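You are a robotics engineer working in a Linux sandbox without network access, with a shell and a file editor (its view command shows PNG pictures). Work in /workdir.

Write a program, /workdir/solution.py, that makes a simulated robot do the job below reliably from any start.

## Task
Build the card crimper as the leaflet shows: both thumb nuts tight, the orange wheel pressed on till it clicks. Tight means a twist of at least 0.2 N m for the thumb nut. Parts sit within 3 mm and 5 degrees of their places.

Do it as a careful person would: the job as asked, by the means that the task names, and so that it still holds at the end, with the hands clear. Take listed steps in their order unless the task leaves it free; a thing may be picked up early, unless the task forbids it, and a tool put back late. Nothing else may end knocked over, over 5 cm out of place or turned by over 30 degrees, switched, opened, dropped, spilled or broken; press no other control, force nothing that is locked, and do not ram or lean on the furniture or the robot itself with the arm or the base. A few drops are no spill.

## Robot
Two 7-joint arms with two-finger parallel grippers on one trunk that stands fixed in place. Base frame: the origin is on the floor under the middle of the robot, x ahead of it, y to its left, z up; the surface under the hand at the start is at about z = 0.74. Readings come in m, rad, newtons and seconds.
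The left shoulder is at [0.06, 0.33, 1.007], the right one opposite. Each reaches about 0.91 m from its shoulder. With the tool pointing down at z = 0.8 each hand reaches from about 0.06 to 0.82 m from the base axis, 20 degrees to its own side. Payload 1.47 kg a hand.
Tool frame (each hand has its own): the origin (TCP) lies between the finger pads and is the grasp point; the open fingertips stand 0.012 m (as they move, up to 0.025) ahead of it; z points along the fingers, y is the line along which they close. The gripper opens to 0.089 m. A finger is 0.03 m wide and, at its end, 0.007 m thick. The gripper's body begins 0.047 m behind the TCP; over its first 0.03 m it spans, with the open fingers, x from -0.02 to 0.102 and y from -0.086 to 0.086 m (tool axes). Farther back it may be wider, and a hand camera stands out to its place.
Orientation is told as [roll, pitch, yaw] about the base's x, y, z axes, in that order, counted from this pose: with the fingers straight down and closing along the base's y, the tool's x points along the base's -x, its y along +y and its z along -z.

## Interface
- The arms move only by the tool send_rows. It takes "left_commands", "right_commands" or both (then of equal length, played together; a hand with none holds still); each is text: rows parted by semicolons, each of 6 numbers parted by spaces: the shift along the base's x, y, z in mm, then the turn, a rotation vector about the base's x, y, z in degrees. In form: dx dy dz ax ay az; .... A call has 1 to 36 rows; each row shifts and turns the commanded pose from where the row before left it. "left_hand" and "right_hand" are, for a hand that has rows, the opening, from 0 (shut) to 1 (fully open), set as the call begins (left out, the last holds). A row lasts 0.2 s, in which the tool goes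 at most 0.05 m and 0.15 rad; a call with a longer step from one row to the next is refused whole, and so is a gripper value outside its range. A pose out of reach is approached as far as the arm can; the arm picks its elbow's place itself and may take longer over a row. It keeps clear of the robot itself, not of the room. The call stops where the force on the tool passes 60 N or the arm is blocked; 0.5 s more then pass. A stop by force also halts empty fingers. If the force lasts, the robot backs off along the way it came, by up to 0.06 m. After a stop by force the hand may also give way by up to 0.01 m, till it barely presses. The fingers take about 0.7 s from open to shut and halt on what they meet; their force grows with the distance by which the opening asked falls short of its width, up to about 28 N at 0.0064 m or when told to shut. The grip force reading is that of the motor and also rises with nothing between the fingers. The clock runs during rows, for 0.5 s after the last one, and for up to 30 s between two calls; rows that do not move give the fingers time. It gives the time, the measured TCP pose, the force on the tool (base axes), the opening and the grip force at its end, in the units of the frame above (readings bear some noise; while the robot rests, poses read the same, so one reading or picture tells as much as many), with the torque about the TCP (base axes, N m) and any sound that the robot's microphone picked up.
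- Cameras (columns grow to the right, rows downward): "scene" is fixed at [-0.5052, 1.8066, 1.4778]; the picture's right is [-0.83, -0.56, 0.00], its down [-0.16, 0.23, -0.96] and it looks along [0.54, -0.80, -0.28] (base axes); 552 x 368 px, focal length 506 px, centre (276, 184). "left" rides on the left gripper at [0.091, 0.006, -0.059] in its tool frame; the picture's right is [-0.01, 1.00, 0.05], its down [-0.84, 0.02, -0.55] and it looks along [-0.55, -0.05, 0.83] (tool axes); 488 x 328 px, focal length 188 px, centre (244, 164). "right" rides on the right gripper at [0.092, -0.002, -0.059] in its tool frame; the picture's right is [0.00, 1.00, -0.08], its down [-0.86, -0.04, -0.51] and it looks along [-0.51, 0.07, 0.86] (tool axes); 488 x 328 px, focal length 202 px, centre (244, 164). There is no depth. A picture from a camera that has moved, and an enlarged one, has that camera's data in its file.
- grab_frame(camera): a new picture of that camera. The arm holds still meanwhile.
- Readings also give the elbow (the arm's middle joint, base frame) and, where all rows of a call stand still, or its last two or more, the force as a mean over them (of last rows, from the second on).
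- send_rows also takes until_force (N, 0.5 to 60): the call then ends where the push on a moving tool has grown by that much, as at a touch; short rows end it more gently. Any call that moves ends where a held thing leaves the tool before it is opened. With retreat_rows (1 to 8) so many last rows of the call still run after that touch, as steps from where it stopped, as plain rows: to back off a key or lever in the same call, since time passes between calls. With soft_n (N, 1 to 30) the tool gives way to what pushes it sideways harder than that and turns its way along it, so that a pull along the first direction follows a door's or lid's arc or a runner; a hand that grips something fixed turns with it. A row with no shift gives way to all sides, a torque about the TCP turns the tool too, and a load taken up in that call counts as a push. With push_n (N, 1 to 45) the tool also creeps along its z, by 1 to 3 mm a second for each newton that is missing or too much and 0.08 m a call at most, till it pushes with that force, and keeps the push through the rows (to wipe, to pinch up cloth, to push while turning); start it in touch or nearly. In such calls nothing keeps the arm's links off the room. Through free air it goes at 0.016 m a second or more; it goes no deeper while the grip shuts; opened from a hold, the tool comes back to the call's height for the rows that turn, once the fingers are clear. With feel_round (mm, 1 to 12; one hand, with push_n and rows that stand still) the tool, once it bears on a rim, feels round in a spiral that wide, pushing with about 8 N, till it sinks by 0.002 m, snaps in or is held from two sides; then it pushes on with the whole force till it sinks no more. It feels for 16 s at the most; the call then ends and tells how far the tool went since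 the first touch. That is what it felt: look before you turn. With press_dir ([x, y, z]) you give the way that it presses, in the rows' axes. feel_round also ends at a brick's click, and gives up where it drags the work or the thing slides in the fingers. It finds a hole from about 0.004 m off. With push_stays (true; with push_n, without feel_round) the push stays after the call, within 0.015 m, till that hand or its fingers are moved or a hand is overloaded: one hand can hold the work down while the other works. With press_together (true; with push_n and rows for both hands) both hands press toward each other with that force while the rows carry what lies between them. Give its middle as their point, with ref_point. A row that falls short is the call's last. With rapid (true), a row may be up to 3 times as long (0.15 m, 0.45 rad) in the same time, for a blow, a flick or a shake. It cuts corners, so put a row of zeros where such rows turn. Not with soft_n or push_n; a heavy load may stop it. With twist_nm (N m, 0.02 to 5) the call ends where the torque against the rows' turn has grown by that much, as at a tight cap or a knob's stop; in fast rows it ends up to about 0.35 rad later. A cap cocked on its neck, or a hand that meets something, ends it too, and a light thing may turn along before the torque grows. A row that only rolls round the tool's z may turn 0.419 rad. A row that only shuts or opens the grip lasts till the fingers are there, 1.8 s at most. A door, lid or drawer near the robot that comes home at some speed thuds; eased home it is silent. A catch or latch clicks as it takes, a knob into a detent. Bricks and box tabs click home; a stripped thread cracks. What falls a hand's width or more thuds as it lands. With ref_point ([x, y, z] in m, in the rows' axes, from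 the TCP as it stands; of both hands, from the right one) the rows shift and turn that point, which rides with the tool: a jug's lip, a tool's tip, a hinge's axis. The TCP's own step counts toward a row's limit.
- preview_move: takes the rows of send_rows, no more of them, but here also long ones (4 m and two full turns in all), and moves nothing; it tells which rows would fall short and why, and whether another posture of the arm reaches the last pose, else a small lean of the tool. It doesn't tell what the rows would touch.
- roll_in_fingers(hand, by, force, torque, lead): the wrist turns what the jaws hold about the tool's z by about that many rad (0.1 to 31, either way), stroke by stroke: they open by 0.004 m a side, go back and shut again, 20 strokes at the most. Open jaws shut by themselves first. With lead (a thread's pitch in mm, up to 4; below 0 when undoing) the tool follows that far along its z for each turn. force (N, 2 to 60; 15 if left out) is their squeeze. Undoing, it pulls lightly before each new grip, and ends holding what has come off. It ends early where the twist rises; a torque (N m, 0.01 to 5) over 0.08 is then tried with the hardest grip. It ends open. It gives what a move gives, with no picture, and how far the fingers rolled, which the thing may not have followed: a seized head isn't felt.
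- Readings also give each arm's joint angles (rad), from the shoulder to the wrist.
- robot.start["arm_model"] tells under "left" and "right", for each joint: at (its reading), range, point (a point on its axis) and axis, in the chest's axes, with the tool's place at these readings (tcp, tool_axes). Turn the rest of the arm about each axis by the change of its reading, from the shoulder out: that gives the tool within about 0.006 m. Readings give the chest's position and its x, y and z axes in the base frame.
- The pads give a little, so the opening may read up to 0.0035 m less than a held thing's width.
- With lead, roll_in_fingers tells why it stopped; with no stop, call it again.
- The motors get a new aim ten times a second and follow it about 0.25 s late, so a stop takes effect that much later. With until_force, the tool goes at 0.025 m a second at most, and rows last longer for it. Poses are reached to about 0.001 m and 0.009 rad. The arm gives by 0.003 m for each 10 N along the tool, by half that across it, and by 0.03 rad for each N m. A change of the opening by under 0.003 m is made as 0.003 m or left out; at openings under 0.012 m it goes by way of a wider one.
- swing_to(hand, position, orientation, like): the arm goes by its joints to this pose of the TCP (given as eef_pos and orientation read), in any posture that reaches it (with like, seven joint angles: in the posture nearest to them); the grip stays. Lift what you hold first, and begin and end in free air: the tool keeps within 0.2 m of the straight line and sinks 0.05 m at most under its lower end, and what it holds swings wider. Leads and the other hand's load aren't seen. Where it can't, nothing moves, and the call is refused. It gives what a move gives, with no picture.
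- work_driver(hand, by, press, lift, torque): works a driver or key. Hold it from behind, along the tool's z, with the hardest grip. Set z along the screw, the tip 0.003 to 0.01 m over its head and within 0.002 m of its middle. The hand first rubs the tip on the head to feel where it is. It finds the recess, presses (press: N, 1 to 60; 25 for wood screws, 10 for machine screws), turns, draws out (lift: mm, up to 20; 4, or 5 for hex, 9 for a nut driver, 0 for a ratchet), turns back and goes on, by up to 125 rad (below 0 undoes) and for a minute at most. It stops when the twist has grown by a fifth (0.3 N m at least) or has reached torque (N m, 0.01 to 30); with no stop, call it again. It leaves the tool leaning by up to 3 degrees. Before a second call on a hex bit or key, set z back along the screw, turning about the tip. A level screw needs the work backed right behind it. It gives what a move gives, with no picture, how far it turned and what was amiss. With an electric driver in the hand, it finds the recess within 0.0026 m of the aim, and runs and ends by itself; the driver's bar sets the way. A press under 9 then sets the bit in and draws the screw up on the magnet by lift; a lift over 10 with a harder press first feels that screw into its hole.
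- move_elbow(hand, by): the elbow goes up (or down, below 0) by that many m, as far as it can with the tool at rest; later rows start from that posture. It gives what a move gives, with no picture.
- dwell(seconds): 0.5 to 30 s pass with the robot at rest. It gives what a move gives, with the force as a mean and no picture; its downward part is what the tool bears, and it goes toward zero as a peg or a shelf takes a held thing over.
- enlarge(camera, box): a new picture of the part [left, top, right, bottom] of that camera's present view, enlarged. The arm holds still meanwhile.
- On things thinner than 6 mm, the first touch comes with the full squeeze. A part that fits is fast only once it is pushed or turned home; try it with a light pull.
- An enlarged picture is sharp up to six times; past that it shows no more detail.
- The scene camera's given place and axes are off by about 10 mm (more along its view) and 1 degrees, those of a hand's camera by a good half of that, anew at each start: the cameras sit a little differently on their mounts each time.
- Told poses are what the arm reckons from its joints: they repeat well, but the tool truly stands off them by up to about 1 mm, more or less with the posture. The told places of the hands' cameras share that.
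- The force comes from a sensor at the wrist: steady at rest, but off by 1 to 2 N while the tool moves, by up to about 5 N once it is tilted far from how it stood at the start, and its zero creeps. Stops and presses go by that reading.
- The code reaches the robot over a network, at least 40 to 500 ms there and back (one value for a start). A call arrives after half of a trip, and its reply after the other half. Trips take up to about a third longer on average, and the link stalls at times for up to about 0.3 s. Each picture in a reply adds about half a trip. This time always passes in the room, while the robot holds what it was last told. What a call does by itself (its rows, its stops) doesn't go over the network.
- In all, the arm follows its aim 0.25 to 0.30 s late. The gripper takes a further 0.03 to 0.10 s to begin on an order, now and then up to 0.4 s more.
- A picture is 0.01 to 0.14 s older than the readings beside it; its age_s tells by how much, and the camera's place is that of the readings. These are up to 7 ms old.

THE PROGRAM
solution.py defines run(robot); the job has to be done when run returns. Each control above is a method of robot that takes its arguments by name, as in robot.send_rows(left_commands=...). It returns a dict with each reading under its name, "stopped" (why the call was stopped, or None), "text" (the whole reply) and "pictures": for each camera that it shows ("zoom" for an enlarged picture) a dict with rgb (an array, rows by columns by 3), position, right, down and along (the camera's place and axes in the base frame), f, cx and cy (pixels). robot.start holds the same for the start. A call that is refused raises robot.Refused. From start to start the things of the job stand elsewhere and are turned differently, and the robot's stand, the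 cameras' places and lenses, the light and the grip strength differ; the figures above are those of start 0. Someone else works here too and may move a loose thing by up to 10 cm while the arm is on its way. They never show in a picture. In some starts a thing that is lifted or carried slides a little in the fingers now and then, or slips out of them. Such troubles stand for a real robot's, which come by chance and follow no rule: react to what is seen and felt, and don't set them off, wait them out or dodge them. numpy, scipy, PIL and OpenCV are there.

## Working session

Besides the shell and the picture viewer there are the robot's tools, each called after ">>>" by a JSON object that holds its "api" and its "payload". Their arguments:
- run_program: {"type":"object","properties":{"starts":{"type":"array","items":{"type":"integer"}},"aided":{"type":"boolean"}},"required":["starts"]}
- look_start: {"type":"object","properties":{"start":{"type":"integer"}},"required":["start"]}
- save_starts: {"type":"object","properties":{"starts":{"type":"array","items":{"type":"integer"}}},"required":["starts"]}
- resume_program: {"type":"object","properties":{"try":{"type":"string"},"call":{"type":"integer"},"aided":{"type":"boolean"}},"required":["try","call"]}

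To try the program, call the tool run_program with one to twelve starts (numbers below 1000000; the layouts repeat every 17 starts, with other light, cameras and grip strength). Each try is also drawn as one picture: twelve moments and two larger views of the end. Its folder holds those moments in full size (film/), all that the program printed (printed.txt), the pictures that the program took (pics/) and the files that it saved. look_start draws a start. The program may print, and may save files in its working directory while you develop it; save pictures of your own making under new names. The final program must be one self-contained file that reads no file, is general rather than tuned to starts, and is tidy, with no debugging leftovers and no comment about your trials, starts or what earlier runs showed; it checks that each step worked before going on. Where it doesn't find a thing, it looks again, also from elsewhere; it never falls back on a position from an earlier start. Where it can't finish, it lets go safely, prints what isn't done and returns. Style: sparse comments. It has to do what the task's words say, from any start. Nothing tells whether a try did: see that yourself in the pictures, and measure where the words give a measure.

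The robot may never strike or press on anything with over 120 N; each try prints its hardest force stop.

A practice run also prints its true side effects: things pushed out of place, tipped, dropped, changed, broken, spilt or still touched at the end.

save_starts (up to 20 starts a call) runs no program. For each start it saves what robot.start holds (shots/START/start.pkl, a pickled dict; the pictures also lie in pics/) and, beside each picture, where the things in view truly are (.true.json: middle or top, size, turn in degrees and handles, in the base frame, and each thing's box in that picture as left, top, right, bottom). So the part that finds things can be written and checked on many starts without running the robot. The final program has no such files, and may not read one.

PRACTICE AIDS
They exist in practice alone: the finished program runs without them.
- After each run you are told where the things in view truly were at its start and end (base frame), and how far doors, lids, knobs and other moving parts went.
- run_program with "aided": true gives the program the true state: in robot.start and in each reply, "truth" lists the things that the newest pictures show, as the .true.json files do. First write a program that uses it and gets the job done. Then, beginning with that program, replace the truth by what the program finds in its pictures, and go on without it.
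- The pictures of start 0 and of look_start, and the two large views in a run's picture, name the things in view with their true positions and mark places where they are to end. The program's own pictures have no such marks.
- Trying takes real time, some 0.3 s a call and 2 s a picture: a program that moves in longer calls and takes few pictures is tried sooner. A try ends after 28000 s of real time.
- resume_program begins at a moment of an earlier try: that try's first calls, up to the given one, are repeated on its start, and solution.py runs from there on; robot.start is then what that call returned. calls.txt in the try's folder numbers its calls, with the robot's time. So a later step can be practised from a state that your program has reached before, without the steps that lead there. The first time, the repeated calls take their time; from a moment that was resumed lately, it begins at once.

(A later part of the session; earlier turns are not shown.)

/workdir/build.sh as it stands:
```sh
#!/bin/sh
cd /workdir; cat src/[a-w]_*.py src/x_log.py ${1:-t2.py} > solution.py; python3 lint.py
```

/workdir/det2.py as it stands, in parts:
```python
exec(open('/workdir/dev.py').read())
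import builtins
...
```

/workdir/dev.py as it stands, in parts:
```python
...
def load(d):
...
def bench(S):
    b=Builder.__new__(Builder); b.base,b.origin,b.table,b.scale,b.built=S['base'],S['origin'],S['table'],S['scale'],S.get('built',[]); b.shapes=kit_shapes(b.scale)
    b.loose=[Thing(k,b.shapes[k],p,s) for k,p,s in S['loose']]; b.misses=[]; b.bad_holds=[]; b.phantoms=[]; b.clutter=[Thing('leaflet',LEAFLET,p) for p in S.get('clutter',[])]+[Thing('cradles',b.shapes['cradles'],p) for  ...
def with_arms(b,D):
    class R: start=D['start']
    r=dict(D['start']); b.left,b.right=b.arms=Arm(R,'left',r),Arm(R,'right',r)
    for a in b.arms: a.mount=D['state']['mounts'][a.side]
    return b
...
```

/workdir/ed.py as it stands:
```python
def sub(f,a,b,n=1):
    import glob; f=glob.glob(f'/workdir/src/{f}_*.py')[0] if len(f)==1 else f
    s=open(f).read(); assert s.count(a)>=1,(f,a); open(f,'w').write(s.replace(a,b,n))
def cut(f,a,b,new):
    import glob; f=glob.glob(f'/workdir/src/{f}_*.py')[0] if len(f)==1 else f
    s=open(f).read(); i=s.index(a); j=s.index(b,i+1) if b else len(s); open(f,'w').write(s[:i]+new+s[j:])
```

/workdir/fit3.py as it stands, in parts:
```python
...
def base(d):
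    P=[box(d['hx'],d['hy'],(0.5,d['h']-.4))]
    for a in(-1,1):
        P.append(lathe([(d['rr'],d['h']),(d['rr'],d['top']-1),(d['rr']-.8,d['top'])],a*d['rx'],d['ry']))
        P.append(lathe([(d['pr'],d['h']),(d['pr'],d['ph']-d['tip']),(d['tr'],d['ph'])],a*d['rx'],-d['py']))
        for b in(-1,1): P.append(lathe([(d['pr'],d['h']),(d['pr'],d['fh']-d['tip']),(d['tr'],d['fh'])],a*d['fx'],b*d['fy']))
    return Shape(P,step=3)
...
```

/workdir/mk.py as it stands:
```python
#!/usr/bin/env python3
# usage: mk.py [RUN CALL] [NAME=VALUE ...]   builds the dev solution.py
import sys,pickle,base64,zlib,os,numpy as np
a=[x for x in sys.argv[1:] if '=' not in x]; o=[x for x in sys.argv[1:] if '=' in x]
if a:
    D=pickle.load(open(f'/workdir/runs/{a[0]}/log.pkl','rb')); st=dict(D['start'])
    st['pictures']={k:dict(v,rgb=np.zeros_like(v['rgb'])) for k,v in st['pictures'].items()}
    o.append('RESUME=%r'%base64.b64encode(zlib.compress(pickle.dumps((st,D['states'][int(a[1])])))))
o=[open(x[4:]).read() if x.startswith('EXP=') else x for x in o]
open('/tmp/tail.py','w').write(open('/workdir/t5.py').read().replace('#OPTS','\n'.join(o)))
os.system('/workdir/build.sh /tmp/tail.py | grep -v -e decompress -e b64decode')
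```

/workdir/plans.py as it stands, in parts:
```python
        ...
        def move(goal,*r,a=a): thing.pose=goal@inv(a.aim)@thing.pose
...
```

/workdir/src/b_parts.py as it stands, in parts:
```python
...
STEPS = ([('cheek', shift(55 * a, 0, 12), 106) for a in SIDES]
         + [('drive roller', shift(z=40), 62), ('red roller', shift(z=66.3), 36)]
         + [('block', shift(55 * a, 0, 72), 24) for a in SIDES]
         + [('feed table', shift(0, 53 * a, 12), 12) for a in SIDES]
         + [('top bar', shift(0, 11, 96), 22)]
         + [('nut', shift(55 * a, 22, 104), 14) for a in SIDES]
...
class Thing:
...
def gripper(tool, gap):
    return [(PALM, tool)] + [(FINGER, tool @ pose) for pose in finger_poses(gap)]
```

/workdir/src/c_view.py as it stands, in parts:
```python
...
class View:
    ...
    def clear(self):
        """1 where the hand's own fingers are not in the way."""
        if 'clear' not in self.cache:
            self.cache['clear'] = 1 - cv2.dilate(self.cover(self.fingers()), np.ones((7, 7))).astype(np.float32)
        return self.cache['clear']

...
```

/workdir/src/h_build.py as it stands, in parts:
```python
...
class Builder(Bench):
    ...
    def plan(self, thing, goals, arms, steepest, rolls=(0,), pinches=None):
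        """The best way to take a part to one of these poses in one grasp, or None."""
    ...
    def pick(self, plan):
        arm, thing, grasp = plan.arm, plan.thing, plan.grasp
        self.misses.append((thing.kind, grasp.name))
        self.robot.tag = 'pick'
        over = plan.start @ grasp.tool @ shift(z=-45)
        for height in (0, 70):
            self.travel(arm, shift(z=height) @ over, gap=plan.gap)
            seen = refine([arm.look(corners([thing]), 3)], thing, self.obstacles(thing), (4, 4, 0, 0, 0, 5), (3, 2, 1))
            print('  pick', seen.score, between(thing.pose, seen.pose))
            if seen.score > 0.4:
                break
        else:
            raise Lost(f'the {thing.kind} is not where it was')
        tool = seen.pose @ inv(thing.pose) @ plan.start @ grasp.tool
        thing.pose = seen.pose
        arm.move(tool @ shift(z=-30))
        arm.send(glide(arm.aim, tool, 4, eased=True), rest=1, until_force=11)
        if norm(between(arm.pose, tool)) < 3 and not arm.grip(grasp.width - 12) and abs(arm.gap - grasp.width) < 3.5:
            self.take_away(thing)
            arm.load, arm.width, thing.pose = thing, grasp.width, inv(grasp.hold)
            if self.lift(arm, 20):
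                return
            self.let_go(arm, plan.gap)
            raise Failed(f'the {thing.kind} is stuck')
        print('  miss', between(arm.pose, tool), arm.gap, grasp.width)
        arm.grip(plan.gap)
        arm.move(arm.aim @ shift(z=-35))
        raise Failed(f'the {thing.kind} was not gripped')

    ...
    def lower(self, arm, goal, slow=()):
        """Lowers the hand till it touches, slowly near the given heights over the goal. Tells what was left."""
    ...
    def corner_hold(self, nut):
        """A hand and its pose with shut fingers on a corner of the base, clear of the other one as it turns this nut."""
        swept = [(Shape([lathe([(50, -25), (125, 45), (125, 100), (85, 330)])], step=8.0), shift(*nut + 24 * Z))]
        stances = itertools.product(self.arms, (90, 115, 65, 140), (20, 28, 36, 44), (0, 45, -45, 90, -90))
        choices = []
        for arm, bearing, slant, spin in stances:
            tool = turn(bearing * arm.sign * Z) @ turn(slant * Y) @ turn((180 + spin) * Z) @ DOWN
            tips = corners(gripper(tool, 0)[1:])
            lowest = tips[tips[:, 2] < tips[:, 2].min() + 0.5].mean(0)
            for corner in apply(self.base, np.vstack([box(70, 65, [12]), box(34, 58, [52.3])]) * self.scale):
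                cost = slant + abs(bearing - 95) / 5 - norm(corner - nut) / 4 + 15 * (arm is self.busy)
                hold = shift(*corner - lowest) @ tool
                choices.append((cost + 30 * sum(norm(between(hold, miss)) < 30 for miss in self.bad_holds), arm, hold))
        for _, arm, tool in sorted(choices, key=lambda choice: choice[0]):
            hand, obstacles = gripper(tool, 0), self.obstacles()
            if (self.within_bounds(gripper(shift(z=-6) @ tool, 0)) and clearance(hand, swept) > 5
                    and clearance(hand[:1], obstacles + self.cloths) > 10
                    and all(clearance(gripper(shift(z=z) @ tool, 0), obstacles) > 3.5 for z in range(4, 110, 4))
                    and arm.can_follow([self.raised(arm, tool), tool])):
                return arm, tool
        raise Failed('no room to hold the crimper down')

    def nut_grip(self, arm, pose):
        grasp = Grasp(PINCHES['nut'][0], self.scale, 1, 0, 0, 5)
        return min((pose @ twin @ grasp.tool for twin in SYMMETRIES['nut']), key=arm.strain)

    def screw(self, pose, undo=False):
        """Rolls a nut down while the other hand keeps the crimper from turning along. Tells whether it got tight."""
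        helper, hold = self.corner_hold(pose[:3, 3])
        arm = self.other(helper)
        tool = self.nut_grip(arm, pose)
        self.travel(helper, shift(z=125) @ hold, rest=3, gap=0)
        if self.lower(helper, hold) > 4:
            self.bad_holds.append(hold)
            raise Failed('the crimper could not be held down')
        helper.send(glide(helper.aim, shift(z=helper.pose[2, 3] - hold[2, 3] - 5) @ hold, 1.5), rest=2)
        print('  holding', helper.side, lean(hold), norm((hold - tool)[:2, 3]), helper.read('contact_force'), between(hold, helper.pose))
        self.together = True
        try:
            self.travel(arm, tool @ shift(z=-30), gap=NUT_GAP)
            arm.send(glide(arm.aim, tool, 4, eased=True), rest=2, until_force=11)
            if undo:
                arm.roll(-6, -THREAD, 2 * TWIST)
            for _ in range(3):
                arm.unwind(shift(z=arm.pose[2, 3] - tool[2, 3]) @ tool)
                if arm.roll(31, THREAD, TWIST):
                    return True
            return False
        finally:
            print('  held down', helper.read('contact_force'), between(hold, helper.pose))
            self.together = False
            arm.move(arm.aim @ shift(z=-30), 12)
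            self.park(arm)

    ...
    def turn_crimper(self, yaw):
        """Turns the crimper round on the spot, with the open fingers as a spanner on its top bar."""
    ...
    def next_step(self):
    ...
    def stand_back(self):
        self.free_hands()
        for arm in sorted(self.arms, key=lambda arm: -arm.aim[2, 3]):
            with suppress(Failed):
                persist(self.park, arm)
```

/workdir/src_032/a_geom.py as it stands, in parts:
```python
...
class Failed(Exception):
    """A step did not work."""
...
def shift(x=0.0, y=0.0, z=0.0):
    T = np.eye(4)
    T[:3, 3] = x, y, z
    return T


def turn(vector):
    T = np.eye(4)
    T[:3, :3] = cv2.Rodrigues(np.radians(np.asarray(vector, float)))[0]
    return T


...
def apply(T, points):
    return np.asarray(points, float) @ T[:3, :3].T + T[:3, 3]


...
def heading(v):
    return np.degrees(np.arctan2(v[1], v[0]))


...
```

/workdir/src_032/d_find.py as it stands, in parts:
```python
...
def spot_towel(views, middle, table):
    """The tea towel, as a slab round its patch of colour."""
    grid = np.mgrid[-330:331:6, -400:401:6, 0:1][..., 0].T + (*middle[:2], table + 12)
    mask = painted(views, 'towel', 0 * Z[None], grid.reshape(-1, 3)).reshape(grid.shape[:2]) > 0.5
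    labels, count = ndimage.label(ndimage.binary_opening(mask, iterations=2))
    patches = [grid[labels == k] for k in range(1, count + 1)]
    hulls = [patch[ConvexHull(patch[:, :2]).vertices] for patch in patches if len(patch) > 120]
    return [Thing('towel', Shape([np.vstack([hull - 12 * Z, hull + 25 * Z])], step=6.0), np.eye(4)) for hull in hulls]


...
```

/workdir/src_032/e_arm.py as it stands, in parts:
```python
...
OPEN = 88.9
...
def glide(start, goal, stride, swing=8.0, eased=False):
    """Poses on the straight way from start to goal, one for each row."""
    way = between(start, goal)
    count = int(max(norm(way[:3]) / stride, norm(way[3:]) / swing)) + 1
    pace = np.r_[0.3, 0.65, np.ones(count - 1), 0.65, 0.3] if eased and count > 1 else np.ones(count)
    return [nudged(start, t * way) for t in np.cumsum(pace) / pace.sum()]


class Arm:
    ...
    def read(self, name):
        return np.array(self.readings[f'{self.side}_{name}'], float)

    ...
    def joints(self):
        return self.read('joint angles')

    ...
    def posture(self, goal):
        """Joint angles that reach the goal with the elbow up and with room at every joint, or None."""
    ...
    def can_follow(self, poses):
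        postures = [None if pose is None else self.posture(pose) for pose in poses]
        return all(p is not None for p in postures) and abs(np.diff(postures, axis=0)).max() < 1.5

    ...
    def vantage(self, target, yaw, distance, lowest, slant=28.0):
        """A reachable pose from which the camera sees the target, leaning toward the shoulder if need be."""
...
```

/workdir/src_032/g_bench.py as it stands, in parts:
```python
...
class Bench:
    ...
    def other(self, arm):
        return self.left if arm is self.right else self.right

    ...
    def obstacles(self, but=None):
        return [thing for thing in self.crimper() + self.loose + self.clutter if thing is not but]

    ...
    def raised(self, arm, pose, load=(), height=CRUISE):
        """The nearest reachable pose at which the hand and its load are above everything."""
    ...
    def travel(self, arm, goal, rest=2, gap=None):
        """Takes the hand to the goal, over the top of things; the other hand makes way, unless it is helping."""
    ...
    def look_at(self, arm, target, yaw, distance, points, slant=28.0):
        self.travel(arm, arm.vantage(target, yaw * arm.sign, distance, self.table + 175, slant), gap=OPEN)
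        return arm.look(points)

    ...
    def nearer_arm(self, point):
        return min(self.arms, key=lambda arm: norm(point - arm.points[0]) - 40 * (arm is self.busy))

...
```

```bash
cd /workdir && export OMP_NUM_THREADS=1 OPENBLAS_NUM_THREADS=1 && python - <<'E'
import glob,pickle,numpy as np
out={}
for f in sorted(glob.glob('/workdir/runs/0*/log.pkl')):
    r=f.split('/')[3]
    if r[:3] in('028','029','032'):
        D=pickle.load(open(f,'rb')); D['log']=None
        D['start']['pictures']={k:dict(v,rgb=np.zeros((2,2,3),np.uint8)) for k,v in D['start']['pictures'].items()}
        out[r]=D
pickle.dump(out,open('/workdir/states.pkl','wb'))
print(len(out),sorted({int(r[-3:])%17 for r in out}))
S=[D['states'][min(D['states'])] for D in out.values()]
for k,f in dict(scale=lambda s:s['scale'],table=lambda s:s['table'],x=lambda s:s['base'][0,3],y=lambda s:s['base'][1,3]).items(): print(k,min(map(f,S)),max(map(f,S)))
E
cat > dry.py <<'E'
# dry run of the motion logic with perfect sight: dry.py SEED COUNT [FIRST_STEP]
exec(open('/workdir/dev.py').read())
import builtins,traceback
P=builtins.print; notes=[]
def print(*a): pass
def report(t): notes.append(str(t)+'@'+'<'.join(f.name for f in traceback.extract_tb(t.__traceback__)[-3:]))
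def refine(views,thing,*a): return Thing(thing.kind,*thing,1)
class Dry(Arm):
    now=None; g=OPEN
    @property
    def pose(s): return Arm.pose.fget(s) if s.now is None else s.now
    gap=property(lambda s:s.g)
    joints=property(lambda s:s.q)
    def look(s,*a): return None
    def swing(s,goal,joints): s.now=s.aim=goal; s.q=joints
    def send(s,poses,gap=None,rest=0,**o):
        poses=list(poses)
        if gap is not None: s.g=gap+11*(sys._getframe(2).f_code.co_name=='pick' and sys._getframe(1).f_code.co_name=='grip')
        if poses:
            s.now=s.aim=poses[-1]; q=s.posture(s.aim)
            if q is None: notes.append(f'({s.side} limit@'+'<'.join(sys._getframe(k).f_code.co_name for k in(1,2))+')')
            else:
                if abs(q-s.q).max()>2: notes.append(f'({s.side} WRAP@'+'<'.join(sys._getframe(k).f_code.co_name for k in(1,2,3))+')')
                s.q=q
    def roll(s,*a): return True
    def heard_click(s): return True
class DB(Builder):
    def sight_load(s,a): return True
    def sight_base(s,*a): return True
    def locate(s,*a): return 0,0,0
    def inspect(s,t):
        for yaw in(30,125): s.look_at(s.nearer_arm(t.middle),t.middle,yaw,220,None)
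    def search(s,*a): raise Failed('search')
A=pickle.load(open('/workdir/states.pkl','rb')); names=sorted(A); first=int(sys.argv[3]) if len(sys.argv)>3 else 0; t0=time.time()
for seed in range(int(sys.argv[1]),int(sys.argv[1])+int(sys.argv[2])):
    rng=np.random.default_rng(seed); name=names[seed%len(names)]; D=A[name]
    SS=[S for S in D['states'].values() if len(S['built'])==first]
    if not SS: continue
    S=dict(SS[0]); dz=rng.uniform(730,750)-S['table']
    S['table']+=dz; S['loose']=[(k,shift(z=dz)@p,c) for k,p,c in S['loose']]
    if first>=9: S['scale']=rng.uniform(0.92,1.09)
    S['base']=shift(*S['base'][:2,3]+rng.uniform(-20,20,2),S['table'])@turn(rng.uniform(-180,180)*Z)
    b=bench(S); b.__class__=DB; b.built=list(b.built); b.together=False
    class R: start=D['start']
    b.robot=R; r=dict(D['start']); b.left,b.right=b.arms=Dry(R,'left',r),Dry(R,'right',r)
    for a in b.arms: a.mount=S['mounts'][a.side]; a.q=a.read('joint angles')
    notes.clear()
    try:
        while len(b.built)<12: b.next_step()
        b.stand_back()
    except Exception as e: report(e); notes.append(f'FAIL {len(b.built)}')
    if notes: P(seed,name[-3:],S['base'][:3,3].round(),round(heading(S['base'][:3,0])),round(S['scale'],2),list(dict.fromkeys(notes)),flush=True)
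P('time',time.time()-t0)
E
(timeout 500 python dry.py 0 12 9 >/tmp/a.txt & timeout 500 python dry.py 100 6 > /tmp/b.txt; wait) 2>&1 | tail -8; cat /tmp/a.txt /tmp/b.txt | cut -c1-260
```

```text
32 [0, 1, 2, 3, 4, 5, 6, 7, 8, 9, 10, 11, 12, 13, 14, 15, 16]
scale 0.9247301959527514 1.0719738958171983
table 731.3804117108571 750.2168876477313
x 381.42761745478606 466.94995541783595
y -122.12354794991593 113.6225216939643
0 218 [378. -31. 743.] 113 0.97 ["type object 'R' has no attribute 'n'@<module><next_step<fit_part", 'FAIL 9']
1 219 [416.   8. 740.] -68 1.08 ["type object 'R' has no attribute 'n'@<module><next_step<fit_part", 'FAIL 9']
3 222 [479.   2. 732.] -146 0.96 ["type object 'R' has no attribute 'n'@<module><next_step<fit_part", 'FAIL 9']
5 224 [404. -90. 746.] -161 1.06 ["type object 'R' has no attribute 'n'@<module><next_step<fit_part", 'FAIL 9']
6 226 [419.  -5. 741.] 175 0.98 ["type object 'R' has no attribute 'n'@<module><next_step<fit_part", 'FAIL 9']
7 227 [400. -38. 743.] -72 1.07 ["type object 'R' has no attribute 'n'@<module><next_step<fit_part", 'FAIL 9']
8 228 [416. -44. 737.] 133 1.09 ["type object 'R' has no attribute 'n'@<module><next_step<fit_part", 'FAIL 9']
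9 229 [470. -74. 747.] 78 0.97 ["type object 'R' has no attribute 'n'@<module><next_step<fit_part", 'FAIL 9']
10 230 [ 448. -137.  749.] 5 0.96 ["type object 'R' has no attribute 'n'@<module><next_step<fit_part", 'FAIL 9']
11 221 [460.  95. 733.] -127 1.0 ["type object 'R' has no attribute 'n'@<module><next_step<fit_part", 'FAIL 9']
time 3.2324249744415283
100 223 [390. -65. 747.] -165 1.07 ["type object 'R' has no attribute 'n'@<module><next_step<fit_part", 'FAIL 0']
101 224 [398. -70. 749.] 33 1.01 ["type object 'R' has no attribute 'n'@<module><next_step<fit_part", 'FAIL 0']
102 226 [428.  13. 733.] -73 1.04 ["type object 'R' has no attribute 'n'@<module><next_step<fit_part", 'FAIL 0']
103 227 [379. -40. 736.] 130 0.96 ["type object 'R' has no attribute 'n'@<module><next_step<fit_part", 'FAIL 0']
104 228 [431. -71. 747.] -135 0.95 ["type object 'R' has no attribute 'n'@<module><next_step<fit_part", 'FAIL 0']
105 229 [ 486. -101.  743.] 2 1.0 ["type object 'R' has no attribute 'n'@<module><next_step<fit_part", 'FAIL 0']
time 1.9733166694641113
```

```bash
cd /workdir && export OMP_NUM_THREADS=1 OPENBLAS_NUM_THREADS=1 && sed -i "s/class R: start=D\['start'\]$/class R: start=D['start']; n=0/" dry.py && (timeout 500 python dry.py 0 150 9 >/tmp/a.txt & timeout 500 python dry.py 100 60 > /tmp/b.txt; wait) 2>&1 | tail -8; wc -l /tmp/a.txt /tmp/b.txt; (head -14 /tmp/a.txt; head -10 /tmp/b.txt) | cut -c1-260; tail -qn1 /tmp/a.txt /tmp/b.txt | cut -c1-100
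```

```text
   4 /tmp/a.txt
   9 /tmp/b.txt
  13 total
17 233 [384.  47. 747.] -103 0.95 ['no room to hold the crimper down@tighten<screw<corner_hold', 'FAIL 9']
83 235 [394. -15. 736.] -57 0.93 ['no room to hold the crimper down@tighten<screw<corner_hold', 'FAIL 10']
126 256 [446.  20. 730.] -136 1.08 ["out of the left arm's reach@tighten<screw<travel", 'FAIL 9']
time 237.29264783859253
104 228 [431. -71. 747.] -135 0.95 ['(right limit@send<lower)', "out of the left arm's reach@tighten<screw<travel", 'FAIL 9']
113 233 [367.  38. 731.] 40 0.98 ['search@next_step<fit_part<search', 'FAIL 5']
126 256 [482. -18. 730.] 172 1.05 ['(right limit@send<lower)']
131 222 [471.  -1. 743.] -126 1.05 ["out of the left arm's reach@tighten<screw<travel", 'FAIL 9']
136 228 [406. -75. 733.] -46 0.95 ['(right limit@send<lower)']
138 230 [ 446. -120.  741.] 158 0.94 ['(right limit@send<lower)']
145 233 [372.  67. 742.] -105 0.98 ['search@next_step<fit_part<search', 'FAIL 5']
153 250 [388.  37. 749.] 128 0.98 ["out of the right arm's reach@press_on<line_up<travel"]
time 237.73010444641113
time 237.29264783859253
time 237.73010444641113
```

```bash
cd /workdir && export OMP_NUM_THREADS=1 OPENBLAS_NUM_THREADS=1 && python - <<'E'
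exec(open('/workdir/ed.py').read())
sub('h',"""            hand, obstacles = gripper(tool, 0), self.obstacles()
""","""            hand, obstacles, over = gripper(tool, 0), self.obstacles(), shift(z=self.table + 160 - tool[2, 3]) @ tool
""")
sub('h',"""                    and arm.can_follow([self.raised(arm, tool), tool])):
                return arm, tool
""","""                    and arm.can_follow([self.raised(arm, over), over, tool])):
                return arm, over, tool
""")
sub('h','''"""A hand and its pose with shut fingers on a corner of the base, clear of the other one as it turns this nut."""''','''"""A hand and its poses over and on a corner of the base, clear of the other hand as that turns this nut."""''')
sub('h',"""        helper, hold = self.corner_hold(pose[:3, 3])
        arm = self.other(helper)
        tool = self.nut_grip(arm, pose)
        self.travel(helper, shift(z=125) @ hold, rest=3, gap=0)
        if self.lower(helper, hold) > 4:
            self.bad_holds.append(hold)
            raise Failed('the crimper could not be held down')
""","""        helper, over, hold = self.corner_hold(pose[:3, 3])
        arm = self.other(helper)
        tool = self.nut_grip(arm, pose)
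        self.bad_holds.append(hold)
        self.travel(helper, over, rest=3, gap=0)
        if self.lower(helper, hold) > 4:
            raise Failed('the crimper could not be held down')
        self.bad_holds.pop()
""")
sub('h',"""        for height in (0, 70):
            self.travel(arm, shift(z=height) @ over, gap=plan.gap)
""","""        for yaw in (None, 125, 30):
            self.travel(arm, arm.vantage(thing.middle, yaw * arm.sign, 220, self.table + 175) if yaw else over, gap=plan.gap)
""")
sub('h',"""        arm.move(tool @ shift(z=-30))
        arm.send(glide(arm.aim, tool, 4, eased=True), rest=1, until_force=11)
        if norm""","""        if yaw:
            self.travel(arm, over)
        arm.move(tool @ shift(z=-30))
        arm.send(glide(arm.aim, tool, 4, eased=True), rest=1, until_force=11)
        if norm""")
sub('d',"hull + 25 * Z","hull + 35 * Z")
E
cat > q12.py <<'E'
exec(open('/workdir/dev.py').read())
A=pickle.load(open('/workdir/states.pkl','rb')); D=A['029_start233']; rng=np.random.default_rng(int(sys.argv[1])); t0=time.time()
for k in range(int(sys.argv[2])):
    S=dict([S for S in D['states'].values() if len(S['built'])==9][0]); S['scale']=rng.uniform(0.91,0.96); S['loose']=[]
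    S['base']=shift(rng.uniform(365,490),rng.uniform(-140,140),S['table'])@turn(rng.uniform(-180,180)*Z); S['origin']=S['base'][:3,3]+200*X; S['cloths']=[]; S['cradles']=[]
    S['built']=[(kk,shift(*p[:3,3]*(S['scale']-1))@p) for kk,p,_ in STEPS[:9]]
    b=with_arms(bench(S),D); b.busy=b.right
    for j in(9,10):
        try: b.corner_hold(apply(b.base,STEPS[j][1][:3,3]*b.scale)+6*Z)
        except Failed: print(j,S['base'][:2,3].round(),round(heading(S['base'][:3,0])),round(b.scale,2),end=' | ',flush=True)
print(time.time()-t0)
E
(timeout 500 python q12.py 0 100 >/tmp/a.txt & timeout 500 python q12.py 1 100 > /tmp/b.txt; wait); cat /tmp/a.txt /tmp/b.txt
```

```text
9 [367.  22.] -111 0.91 | 94.01057720184326
92.58957314491272
```

```bash
cd /workdir && export OMP_NUM_THREADS=1 OPENBLAS_NUM_THREADS=1 && python - <<'E'
exec(open('/workdir/ed.py').read())
sub('h',"        raise Failed('no room to hold the crimper down')\n","        return None\n")
sub('h',"""        helper, over, hold = self.corner_hold(pose[:3, 3])
""","""        stance = self.corner_hold(pose[:3, 3])
        if stance is None:
            print('  no stance')
            self.turn_crimper(heading(self.base[:3, 0]) + 30)
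            return False
        helper, over, hold = stance
""")
sub('h','''"""A hand and its poses over and on a corner of the base, clear of the other hand as that turns this nut."""''','''"""A hand with its poses over and on a corner of the base, clear of the hand that turns this nut, or None."""''')
sub('dry.py',"def print(*a): pass","def print(*a):\n    if a[0] in('  no stance',): notes.append(a[0])")
sub('dry.py',"if q is None: notes","if q is None and sys._getframe(1).f_code.co_name=='lower': pass\n            elif q is None: notes")
sub('dry.py',"for k in(1,2))","for k in(2,3))")
sub('dry.py',"names=sorted(A)","names=sorted(n for n in A if n[-3:]!='233' or len(sys.argv)>3)")
E
(timeout 560 python dry.py 0 330 9 >/tmp/a.txt & timeout 560 python dry.py 100 135 > /tmp/b.txt; wait) 2>&1 | tail -8; wc -l /tmp/a.txt /tmp/b.txt; (head -14 /tmp/a.txt; head -14 /tmp/b.txt) | cut -c1-260
```

```text
  6 /tmp/a.txt
  2 /tmp/b.txt
  8 total
17 233 [384.  47. 747.] -103 0.95 ['  no stance']
83 235 [394. -15. 736.] -57 0.93 ['  no stance']
178 234 [393. -17. 745.] -80 0.93 ['  no stance']
213 241 [392. -83. 743.] -37 1.04 ['(left limit@screw<tighten)']
220 253 [446.   7. 748.] -61 0.95 ['  no stance']
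time 551.1073610782623
108 231 [437. -15. 747.] -54 0.93 ['  no stance']
150 252 [412.   6. 730.] -60 0.93 ['  no stance']
```

```bash
cd /workdir && cat > exp3.py <<'E'
def experiment(b):
    if b.scale>1.045:
        real=b.corner_hold; seen=set()
        def fake(nut):
            if len(b.built) not in seen:
                seen.add(len(b.built)); print('EXP no stance'); return None
            return real(nut)
        b.corner_hold=fake
E
./mk.py EXP=exp3.py
```

```text
(no output)
```

>>> {"api": "run_program", "payload": {"starts": [262,263,264,268,269,270,271,272,273,274,277]}}

```text
start 262: the program ran to its end; ended at 1232 s after 488 calls; force stops 0; side effects: none; picture: runs/035_start262/film.png
truly, at the start (base frame, m): crimper base middle [0.618, -0.045, 0.8], turned -100.0 degrees; slotted cheek middle [0.744, 0.28, 0.792], turned 179.0 degrees; bearing block middle [0.731, -0.225, 0.763], turned -46.0 degrees; feed table middle [0.674, 0.078, 0.763], turned 1.0 degrees; slotted cheek middle [0.751, 0.214, 0.792], turned -37.0 degrees; bearing block middle [0.54, -0.368, 0.755], turned -112.0 degrees; feed table middle [0.649, 0.28, 0.771], turned -78.0 degrees; long drive roller middle [0.747, -0.329, 0.771], turned 8.0 degrees; red roller middle [0.685, -0.331, 0.771], turned -172.0 degrees; top bar middle [0.603, 0.207, 0.767], turned 114.0 degrees; thumb nut middle [0.543, -0.229, 0.752], turned -85.0 degrees; thumb nut middle [0.68, -0.45, 0.752], turned 99.0 degrees; hand wheel middle [0.636, -0.406, 0.764], turned -137.0 degrees; green tea towel middle [0.652, -0.583, 0.764], its own corners [[0.542, -0.634, 0.755], [0.613, -0.545, 0.744], [0.724, -0.554, 0.744], [0.719, -0.712, 0.745]], 31% lying open; peg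 board middle [0.687, 0.212, 0.754], turned -76.0 degrees
truly, at the end (base frame, m): crimper base middle [0.43, -0.062, 0.8], turned -84.0 degrees; slotted cheek middle [0.425, -0.01, 0.795], turned -84.0 degrees; bearing block middle [0.425, -0.01, 0.823], turned -84.0 degrees; feed table middle [0.48, -0.057, 0.774], turned -85.0 degrees; slotted cheek middle [0.436, -0.115, 0.795], turned -84.0 degrees; bearing block middle [0.436, -0.114, 0.823], turned 96.0 degrees; feed table middle [0.38, -0.067, 0.774], turned -84.0 degrees; long drive roller middle [0.431, -0.069, 0.782], turned 6.0 degrees; red roller middle [0.43, -0.061, 0.806], turned 6.0 degrees; top bar middle [0.441, -0.062, 0.839], turned -84.0 degrees; thumb nut middle [0.445, -0.008, 0.85], turned 22.0 degrees; thumb nut middle [0.456, -0.112, 0.85], turned -150.0 degrees; hand wheel middle [0.438, -0.136, 0.782], turned -175.0 degrees
DONE 488 1232.1

start 263: the program ran to its end; ended at 1414 s after 596 calls; force stops 0; side effects: none; picture: runs/035_start263/film.png
truly, at the start (base frame, m): crimper base middle [0.691, -0.097, 0.795], turned -178.0 degrees; slotted cheek middle [0.722, 0.279, 0.787], turned -152.0 degrees; bearing block middle [0.686, -0.224, 0.746], turned 159.0 degrees; feed table middle [0.614, 0.145, 0.766], turned -142.0 degrees; slotted cheek middle [0.711, 0.199, 0.787], turned 118.0 degrees; bearing block middle [0.745, -0.481, 0.746], turned -24.0 degrees; feed table middle [0.609, 0.261, 0.766], turned -110.0 degrees; long drive roller middle [0.829, -0.321, 0.765], turned 20.0 degrees; red roller middle [0.765, -0.336, 0.765], turned -160.0 degrees; top bar middle [0.537, 0.239, 0.761], turned 71.0 degrees; thumb nut middle [0.634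, -0.285, 0.754], turned -75.0 degrees; thumb nut middle [0.648, -0.355, 0.754], turned -125.0 degrees; hand wheel middle [0.704, -0.421, 0.758], turned -106.0 degrees; peg board middle [0.643, 0.219, 0.747], turned -98.0 degrees
truly, at the end (base frame, m): crimper base middle [0.47, -0.085, 0.795], turned -82.0 degrees; slotted cheek middle [0.477, -0.14, 0.79], turned -82.0 degrees; bearing block middle [0.477, -0.139, 0.82], turned 98.0 degrees; feed table middle [0.523, -0.078, 0.769], turned -82.0 degrees; slotted cheek middle [0.462, -0.03, 0.79], turned -82.0 degrees; feed table middle [0.417, -0.092, 0.769], turned -82.0 degrees; long drive roller middle [0.471, -0.092, 0.776], turned -172.0 degrees; red roller middle [0.47, -0.084, 0.802], turned 8.0 degrees; top bar middle [0.481, -0.084, 0.836], turned -82.0 degrees; thumb nut middle [0.484, -0.027, 0.849], turned 62.0 degrees; thumb nut middle [0.499, -0.136, 0.849], turned 4.0 degrees; hand wheel middle [0.48, -0.162, 0.776], turned -172.0 degrees; peg board middle [0.643, 0.219, 0.747], turned -98.0 degrees
DONE 596 1413.8

start 264: the program ran to its end; ended at 1376 s after 493 calls; force stops 0; side effects: none; picture: runs/035_start264/film.png
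truly, at the start (base frame, m): crimper base middle [0.624, -0.108, 0.787], turned -101.0 degrees; slotted cheek middle [0.661, 0.226, 0.779], turned -117.0 degrees; bearing block middle [0.614, -0.393, 0.751], turned -86.0 degrees; feed table middle [0.656, 0.06, 0.755], turned 72.0 degrees; slotted cheek middle [0.664, 0.15, 0.779], turned 150.0 degrees; bearing block middle [0.787, -0.284, 0.742], turned 98.0 degrees; feed table middle [0.605, 0.173, 0.759], turned 113.0 degrees; long drive roller middle [0.732, -0.375, 0.758], turned 9.0 degrees; red roller middle [0.67, -0.377, 0.758], turned -171.0 degrees; top bar middle [0.517, 0.163, 0.755], turned 83.0 degrees; thumb nut middle [0.544, -0.251, 0.739], turned 167.0 degrees; thumb nut middle [0.583, -0.479, 0.748], turned 178.0 degrees; hand wheel middle [0.69, -0.236, 0.743], turned -38.0 degrees; peg board middle [0.605, 0.159, 0.741], turned -81.0 degrees
truly, at the end (base frame, m): crimper base middle [0.434, -0.124, 0.787], turned -83.0 degrees; slotted cheek middle [0.428, -0.072, 0.782], turned 96.0 degrees; feed table middle [0.484, -0.119, 0.761], turned 96.0 degrees; slotted cheek middle [0.44, -0.176, 0.782], turned 97.0 degrees; bearing block middle [0.44, -0.176, 0.81], turned 97.0 degrees; feed table middle [0.384, -0.129, 0.761], turned 96.0 degrees; long drive roller middle [0.435, -0.131, 0.769], turned 7.0 degrees; red roller middle [0.434, -0.123, 0.793], turned 7.0 degrees; top bar middle [0.444, -0.123, 0.825], turned -83.0 degrees; thumb nut middle [0.448, -0.07, 0.837], turned 38.0 degrees; thumb nut middle [0.46, -0.173, 0.837], turned 59.0 degrees; hand wheel middle [0.443, -0.197, 0.769], turned 7.0 degrees; peg board middle [0.608, 0.158, 0.741], turned -81.0 degrees; roller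 board middle [0.653, -0.38, 0.746], turned -81.0 degrees
DONE 493 1375.5

start 268: the program ran to its end; ended at 1219 s after 512 calls; force stops 0; side effects: none; picture: runs/035_start268/film.png
truly, at the start (base frame, m): crimper base middle [0.603, -0.043, 0.808], turned -84.0 degrees; slotted cheek middle [0.734, 0.33, 0.8], turned -90.0 degrees; bearing block middle [0.758, -0.149, 0.768], turned 154.0 degrees; feed table middle [0.743, 0.17, 0.777], turned -147.0 degrees; slotted cheek middle [0.724, 0.234, 0.8], turned 172.0 degrees; bearing block middle [0.553, -0.368, 0.758], turned 29.0 degrees; feed table middle [0.643, 0.35, 0.777], turned 89.0 degrees; long drive roller middle [0.775, -0.255, 0.776], turned 11.0 degrees; red roller middle [0.705, -0.261, 0.776], turned -169.0 degrees; top bar middle [0.578, 0.264, 0.772], turned 95.0 degrees; thumb nut middle [0.564, -0.225, 0.764], turned 145.0 degrees; thumb nut middle [0.632, -0.249, 0.764], turned -133.0 degrees; hand wheel middle [0.699, -0.373, 0.768], turned 38.0 degrees; roller board middle [0.685, -0.265, 0.762], turned -79.0 degrees; peg board middle [0.66, 0.265, 0.757], turned -89.0 degrees
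truly, at the end (base frame, m): crimper base middle [0.415, -0.025, 0.808], turned -78.0 degrees; slotted cheek middle [0.428, -0.083, 0.803], turned 102.0 degrees; bearing block middle [0.428, -0.083, 0.834], turned 102.0 degrees; feed table middle [0.471, -0.013, 0.78], turned 102.0 degrees; slotted cheek middle [0.403, 0.033, 0.803], turned 102.0 degrees; bearing block middle [0.403, 0.032, 0.834], turned 102.0 degrees; feed table middle [0.36, -0.038, 0.78], turned -78.0 degrees; long drive roller middle [0.417, -0.033, 0.788], turned -168.0 degrees; red roller middle [0.415, -0.025, 0.816], turned 12.0 degrees; top bar middle [0.427, -0.023, 0.852], turned -77.0 degrees; thumb nut middle [0.426, 0.037, 0.865], turned -119.0 degrees; thumb nut middle [0.45, -0.078, 0.865], turned -95.0 degrees; hand wheel middle [0.433, -0.106, 0.788], turned 12.0 degrees; green tea towel middle [0.651, -0.527, 0.766], its own corners [[0.54, -0.574, 0.757], [0.614, -0.487, 0.746], [0.725, -0.5, 0.746], [0.714, -0.658, 0.747]], 31% lying open; peg board middle [0.66, 0.265, 0.757], turned -89.0 degrees
DONE 512 1218.5

start 269: the program ran to its end; ended at 1294 s after 535 calls; force stops 0; side effects: none; picture: runs/035_start269/film.png
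truly, at the start (base frame, m): crimper base middle [0.592, -0.013, 0.8], turned -137.0 degrees; slotted cheek middle [0.715, 0.331, 0.793], turned 63.0 degrees; bearing block middle [0.541, -0.183, 0.765], turned -21.0 degrees; feed table middle [0.749, 0.097, 0.764], turned -64.0 degrees; slotted cheek middle [0.699, 0.244, 0.793], turned -146.0 degrees; bearing block middle [0.645, -0.148, 0.755], turned -170.0 degrees; feed table middle [0.643, 0.305, 0.772], turned -106.0 degrees; long drive roller middle [0.721, -0.281, 0.772], turned -3.0 degrees; red roller middle [0.662, -0.27, 0.772], turned 177.0 degrees; top bar middle [0.563, 0.303, 0.768], turned -108.0 degrees; thumb nut middle [0.72, -0.146, 0.753], turned -84.0 degrees; thumb nut middle [0.56, -0.299, 0.762], turned 46.0 degrees; hand wheel middle [0.585, -0.352, 0.765], turned -133.0 degrees; peg board middle [0.637, 0.279, 0.755], turned -108.0 degrees
truly, at the end (base frame, m): crimper base middle [0.398, 0.001, 0.8], turned -82.0 degrees; slotted cheek middle [0.406, -0.05, 0.795], turned -81.0 degrees; bearing block middle [0.391, 0.051, 0.823], turned -81.0 degrees; feed table middle [0.447, 0.008, 0.775], turned -82.0 degrees; slotted cheek middle [0.391, 0.052, 0.795], turned 99.0 degrees; bearing block middle [0.406, -0.05, 0.823], turned 99.0 degrees; feed table middle [0.35, -0.006, 0.775], turned 98.0 degrees; long drive roller middle [0.399, -0.006, 0.782], turned -171.0 degrees; red roller middle [0.399, 0.001, 0.806], turned -172.0 degrees; top bar middle [0.409, 0.002, 0.838], turned -81.0 degrees; thumb nut middle [0.426, -0.047, 0.85], turned 108.0 degrees; thumb nut middle [0.411, 0.054, 0.85], turned -105.0 degrees; hand wheel middle [0.409, -0.071, 0.782], turned 9.0 degrees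; green tea towel middle [0.617, -0.513, 0.765], its own corners [[0.504, -0.554, 0.756], [0.581, -0.471, 0.746], [0.692, -0.489, 0.746], [0.673, -0.646, 0.747]], 31% lying open; peg board middle [0.637, 0.279, 0.755], turned -108.0 degrees; roller board middle [0.644, -0.269, 0.76], turned -94.0 degrees
DONE 535 1293.5

start 270: the program ran to its end; ended at 1182 s after 518 calls; force stops 0; side effects: none; picture: runs/035_start270/film.png
truly, at the start (base frame, m): crimper base middle [0.62, -0.026, 0.798], turned 176.0 degrees; slotted cheek middle [0.739, 0.316, 0.79], turned -137.0 degrees; bearing block middle [0.581, -0.195, 0.758], turned 132.0 degrees; feed table middle [0.675, 0.096, 0.762], turned 149.0 degrees; slotted cheek middle [0.731, 0.209, 0.79], turned 82.0 degrees; bearing block middle [0.752, -0.186, 0.758], turned -57.0 degrees; feed table middle [0.672, 0.298, 0.767], turned -96.0 degrees; long drive roller middle [0.751, -0.301, 0.767], turned -1.0 degrees; red roller middle [0.682, -0.292, 0.767], turned 179.0 degrees; top bar middle [0.591, 0.257, 0.762], turned 84.0 degrees; thumb nut middle [0.541, -0.185, 0.754], turned 38.0 degrees; thumb nut middle [0.695, -0.19, 0.754], turned 96.0 degrees; hand wheel middle [0.565, -0.364, 0.759], turned 75.0 degrees; green tea towel middle [0.618, -0.554, 0.756], its own corners [[0.504, -0.595, 0.747], [0.582, -0.513, 0.737], [0.692, -0.531, 0.737], [0.674, -0.688, 0.737]], 31% lying open; peg board middle [0.67, 0.241, 0.747], turned -94.0 degrees
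truly, at the end (base frame, m): crimper base middle [0.429, -0.004, 0.798], turned -82.0 degrees; slotted cheek middle [0.438, -0.061, 0.793], turned -82.0 degrees; bearing block middle [0.421, 0.054, 0.824], turned 98.0 degrees; feed table middle [0.485, 0.004, 0.77], turned -82.0 degrees; slotted cheek middle [0.421, 0.054, 0.793], turned -82.0 degrees; bearing block middle [0.437, -0.062, 0.824], turned 98.0 degrees; feed table middle [0.374, -0.012, 0.77], turned -82.0 degrees; long drive roller middle [0.43, -0.012, 0.778], turned 8.0 degrees; red roller middle [0.429, -0.004, 0.806], turned -172.0 degrees; top bar middle [0.441, -0.002, 0.842], turned -81.0 degrees; thumb nut middle [0.444, 0.057, 0.855], turned -16.0 degrees; thumb nut middle [0.461, -0.058, 0.855], turned 34.0 degrees; hand wheel middle [0.441, -0.086, 0.778], turned -172.0 degrees; green tea towel middle [0.618, -0.554, 0.756], its own corners [[0.504, -0.595, 0.747], [0.582, -0.513, 0.737], [0.692, -0.531, 0.737], [0.674, -0.688, 0.737]], 31% lying open
DONE 518 1182.1

start 271: the program ran to its end; ended at 1339 s after 538 calls; force stops 0; side effects: none; picture: runs/035_start271/film.png
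truly, at the start (base frame, m): crimper base middle [0.543, 0.042, 0.807], turned 14.0 degrees; slotted cheek middle [0.669, 0.361, 0.799], turned 63.0 degrees; bearing block middle [0.559, -0.131, 0.77], turned 170.0 degrees; feed table middle [0.651, 0.235, 0.778], turned -79.0 degrees; slotted cheek middle [0.689, 0.287, 0.799], turned -177.0 degrees; bearing block middle [0.555, -0.184, 0.77], turned 134.0 degrees; feed table middle [0.73, 0.203, 0.775], turned -66.0 degrees; long drive roller middle [0.689, -0.229, 0.778], turned 4.0 degrees; red roller middle [0.626, -0.225, 0.778], turned -176.0 degrees; top bar middle [0.538, 0.266, 0.774], turned -75.0 degrees; thumb nut middle [0.685, -0.13, 0.766], turned 3.0 degrees; thumb nut middle [0.74, -0.128, 0.758], turned -161.0 degrees; hand wheel middle [0.561, -0.344, 0.762], turned 78.0 degrees; green tea towel middle [0.585, -0.479, 0.77], its own corners [[0.472, -0.519, 0.761], [0.55, -0.436, 0.75], [0.66, -0.456, 0.75], [0.64, -0.613, 0.751]], 31% lying open
truly, at the end (base frame, m): crimper base middle [0.394, 0.017, 0.807], turned -78.0 degrees; slotted cheek middle [0.383, 0.07, 0.802], turned -78.0 degrees; bearing block middle [0.383, 0.07, 0.83], turned 102.0 degrees; feed table middle [0.344, 0.007, 0.781], turned -78.0 degrees; slotted cheek middle [0.405, -0.035, 0.802], turned 101.0 degrees; bearing block middle [0.405, -0.035, 0.83], turned 101.0 degrees; feed table middle [0.444, 0.028, 0.781], turned 102.0 degrees; long drive roller middle [0.396, 0.011, 0.788], turned 12.0 degrees; red roller middle [0.394, 0.017, 0.813], turned 12.0 degrees; top bar middle [0.405, 0.019, 0.846], turned -78.0 degrees; thumb nut middle [0.404, 0.074, 0.859], turned -44.0 degrees; thumb nut middle [0.426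, -0.031, 0.859], turned 8.0 degrees; hand wheel middle [0.41, -0.056, 0.788], turned 12.0 degrees; green tea towel middle [0.587, -0.474, 0.77], its own corners [[0.47, -0.506, 0.765], [0.547, -0.434, 0.75], [0.663, -0.457, 0.75], [0.64, -0.613, 0.75]], 32% lying open; peg board middle [0.618, 0.287, 0.76], turned -75.0 degrees; roller board middle [0.611, -0.228, 0.765], turned -85.0 degrees
DONE 538 1338.6

start 272: the program ran to its end; ended at 1337 s after 563 calls; force stops 0; side effects: none; picture: runs/035_start272/film.png
truly, at the start (base frame, m): crimper base middle [0.645, 0.112, 0.802], turned 105.0 degrees; slotted cheek middle [0.677, 0.424, 0.794], turned -118.0 degrees; bearing block middle [0.727, -0.254, 0.762], turned 95.0 degrees; feed table middle [0.672, 0.227, 0.763], turned -167.0 degrees; slotted cheek middle [0.692, 0.341, 0.794], turned 52.0 degrees; bearing block middle [0.595, -0.071, 0.762], turned 3.0 degrees; feed table middle [0.599, 0.379, 0.771], turned 100.0 degrees; long drive roller middle [0.755, -0.161, 0.771], turned 10.0 degrees; red roller middle [0.687, -0.165, 0.771], turned -170.0 degrees; top bar middle [0.536, 0.337, 0.766], turned 128.0 degrees; thumb nut middle [0.566, -0.112, 0.759], turned 96.0 degrees; thumb nut middle [0.579, -0.265, 0.759], turned 4.0 degrees; hand wheel middle [0.603, -0.199, 0.763], turned 60.0 degrees; roller board middle [0.667, -0.168, 0.756], turned -80.0 degrees; peg board middle [0.612, 0.354, 0.751], turned -84.0 degrees
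truly, at the end (base frame, m): crimper base middle [0.46, 0.118, 0.802], turned -83.0 degrees; slotted cheek middle [0.453, 0.176, 0.797], turned -83.0 degrees; bearing block middle [0.466, 0.061, 0.828], turned -83.0 degrees; feed table middle [0.515, 0.125, 0.774], turned -83.0 degrees; slotted cheek middle [0.466, 0.061, 0.797], turned 97.0 degrees; bearing block middle [0.452, 0.176, 0.828], turned 97.0 degrees; feed table middle [0.404, 0.112, 0.774], turned -83.0 degrees; long drive roller middle [0.461, 0.111, 0.782], turned 7.0 degrees; red roller middle [0.459, 0.119, 0.809], turned 7.0 degrees; top bar middle [0.47, 0.12, 0.845], turned -83.0 degrees; thumb nut middle [0.476, 0.178, 0.858], turned 117.0 degrees; thumb nut middle [0.49, 0.064, 0.858], turned 49.0 degrees; hand wheel middle [0.47, 0.038, 0.782], turned -173.0 degrees; peg board middle [0.612, 0.354, 0.751], turned -84.0 degrees; green tea towel middle [0.666, -0.406, 0.76], its own corners [[0.559, -0.46, 0.751], [0.626, -0.369, 0.741], [0.738, -0.374, 0.741], [0.737, -0.532, 0.741]], 31% lying open
DONE 563 1337.3

start 273: the program ran to its end; ended at 1232 s after 527 calls; force stops 0; side effects: none; picture: runs/035_start273/film.png
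truly, at the start (base frame, m): crimper base middle [0.658, 0.017, 0.803], turned -1.0 degrees; slotted cheek middle [0.733, 0.338, 0.794], turned 19.0 degrees; bearing block middle [0.611, -0.163, 0.753], turned 158.0 degrees; feed table middle [0.692, 0.163, 0.772], turned 39.0 degrees; slotted cheek middle [0.75, 0.266, 0.794], turned 103.0 degrees; bearing block middle [0.73, -0.382, 0.763], turned 128.0 degrees; feed table middle [0.635, 0.32, 0.772], turned 107.0 degrees; long drive roller middle [0.815, -0.252, 0.771], turned 18.0 degrees; red roller middle [0.748, -0.265, 0.771], turned -162.0 degrees; top bar middle [0.593, 0.224, 0.767], turned 151.0 degrees; thumb nut middle [0.86, -0.147, 0.75], turned -23.0 degrees; thumb nut middle [0.682, -0.23, 0.759], turned 151.0 degrees; hand wheel middle [0.659, -0.348, 0.763], turned 63.0 degrees; peg board middle [0.676, 0.259, 0.752], turned -77.0 degrees
truly, at the end (base frame, m): crimper base middle [0.471, 0.004, 0.803], turned -77.0 degrees; slotted cheek middle [0.458, 0.06, 0.798], turned -76.0 degrees; bearing block middle [0.458, 0.06, 0.829], turned 103.0 degrees; feed table middle [0.525, 0.017, 0.775], turned -77.0 degrees; slotted cheek middle [0.484, -0.052, 0.798], turned 103.0 degrees; bearing block middle [0.484, -0.052, 0.829], turned 103.0 degrees; feed table middle [0.417, -0.01, 0.775], turned 104.0 degrees; long drive roller middle [0.472, -0.004, 0.783], turned -167.0 degrees; red roller middle [0.471, 0.004, 0.81], turned -167.0 degrees; top bar middle [0.483, 0.007, 0.846], turned -77.0 degrees; thumb nut middle [0.507, -0.047, 0.859], turned 179.0 degrees; thumb nut middle [0.48, 0.065, 0.859], turned 6.0 degrees; hand wheel middle [0.489, -0.076, 0.783], turned -167.0 degrees
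DONE 527 1232.1

start 274: the program ran to its end; ended at 1413 s after 593 calls; force stops 0; side effects: none; picture: runs/035_start274/film.png
truly, at the start (base frame, m): crimper base middle [0.563, -0.048, 0.805], turned -48.0 degrees; slotted cheek middle [0.694, 0.263, 0.796], turned 148.0 degrees; bearing block middle [0.518, -0.318, 0.764], turned 71.0 degrees; feed table middle [0.63, 0.135, 0.773], turned 137.0 degrees; slotted cheek middle [0.68, 0.177, 0.796], turned 77.0 degrees; bearing block middle [0.57, -0.22, 0.764], turned 114.0 degrees; feed table middle [0.578, 0.235, 0.773], turned 83.0 degrees; long drive roller middle [0.68, -0.306, 0.773], turned 14.0 degrees; red roller middle [0.61, -0.315, 0.773], turned -166.0 degrees; top bar middle [0.511, 0.225, 0.768], turned 80.0 degrees; thumb nut middle [0.656, -0.187, 0.76], turned -91.0 degrees; thumb nut middle [0.496, -0.269, 0.76], turned -57.0 degrees; hand wheel middle [0.558, -0.421, 0.765], turned -71.0 degrees; peg board middle [0.609, 0.205, 0.753], turned -103.0 degrees; roller board middle [0.59, -0.32, 0.758], turned -76.0 degrees
truly, at the end (base frame, m): crimper base middle [0.384, -0.05, 0.805], turned -79.0 degrees; slotted cheek middle [0.395, -0.108, 0.799], turned 101.0 degrees; bearing block middle [0.372, 0.007, 0.831], turned 101.0 degrees; feed table middle [0.439, -0.039, 0.776], turned 102.0 degrees; slotted cheek middle [0.372, 0.008, 0.799], turned 101.0 degrees; bearing block middle [0.396, -0.108, 0.831], turned 101.0 degrees; feed table middle [0.328, -0.062, 0.776], turned 102.0 degrees; long drive roller middle [0.385, -0.059, 0.784], turned 11.0 degrees; red roller middle [0.384, -0.051, 0.812], turned 11.0 degrees; top bar middle [0.395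, -0.049, 0.848], turned -78.0 degrees; thumb nut middle [0.418, -0.103, 0.862], turned 178.0 degrees; thumb nut middle [0.395, 0.012, 0.862], turned -85.0 degrees; hand wheel middle [0.4, -0.133, 0.784], turned 11.0 degrees; green tea towel middle [0.554, -0.567, 0.762], its own corners [[0.44, -0.607, 0.753], [0.518, -0.525, 0.742], [0.629, -0.545, 0.742], [0.608, -0.702, 0.743]], 31% lying open; roller board middle [0.589, -0.32, 0.758], turned -76.0 degrees; peg board middle [0.609, 0.205, 0.753], turned -103.0 degrees
DONE 593 1413.0

start 277: the program ran to its end; ended at 1375 s after 541 calls; force stops 0; side effects: none; picture: runs/035_start277/film.png
truly, at the start (base frame, m): crimper base middle [0.615, -0.014, 0.793], turned 100.0 degrees; slotted cheek middle [0.765, 0.295, 0.785], turned -21.0 degrees; bearing block middle [0.634, -0.188, 0.753], turned -8.0 degrees; feed table middle [0.81, 0.154, 0.762], turned -121.0 degrees; slotted cheek middle [0.763, 0.224, 0.785], turned 86.0 degrees; bearing block middle [0.686, -0.187, 0.753], turned 116.0 degrees; feed table middle [0.677, 0.301, 0.762], turned 87.0 degrees; long drive roller middle [0.762, -0.292, 0.762], turned -1.0 degrees; red roller middle [0.694, -0.282, 0.762], turned 179.0 degrees; top bar middle [0.605, 0.257, 0.758], turned -65.0 degrees; thumb nut middle [0.667, -0.373, 0.75], turned 162.0 degrees; thumb nut middle [0.613, -0.147, 0.74], turned 56.0 degrees; hand wheel middle [0.593, -0.364, 0.754], turned 179.0 degrees; roller board middle [0.674, -0.281, 0.748], turned -91.0 degrees; peg board middle [0.702, 0.248, 0.743], turned -91.0 degrees
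truly, at the end (base frame, m): crimper base middle [0.419, 0.005, 0.793], turned -81.0 degrees; slotted cheek middle [0.427, -0.053, 0.788], turned 98.0 degrees; bearing block middle [0.41, 0.061, 0.819], turned 98.0 degrees; feed table middle [0.474, 0.013, 0.765], turned -82.0 degrees; slotted cheek middle [0.41, 0.062, 0.788], turned -82.0 degrees; bearing block middle [0.427, -0.053, 0.819], turned -82.0 degrees; feed table middle [0.364, -0.003, 0.765], turned -82.0 degrees; long drive roller middle [0.42, -0.003, 0.773], turned 8.0 degrees; red roller middle [0.418, 0.005, 0.8], turned 8.0 degrees; top bar middle [0.43, 0.007, 0.836], turned -81.0 degrees; thumb nut middle [0.45, -0.049, 0.849], turned -107.0 degrees; thumb nut middle [0.433, 0.065, 0.849], turned 81.0 degrees; hand wheel middle [0.43, -0.077, 0.773], turned 10.0 degrees; green tea towel middle [0.605, -0.518, 0.752], its own corners [[0.489, -0.551, 0.743], [0.573, -0.474, 0.732], [0.682, -0.5, 0.732], [0.651, -0.656, 0.733]], 31% lying open
DONE 541 1374.5
```

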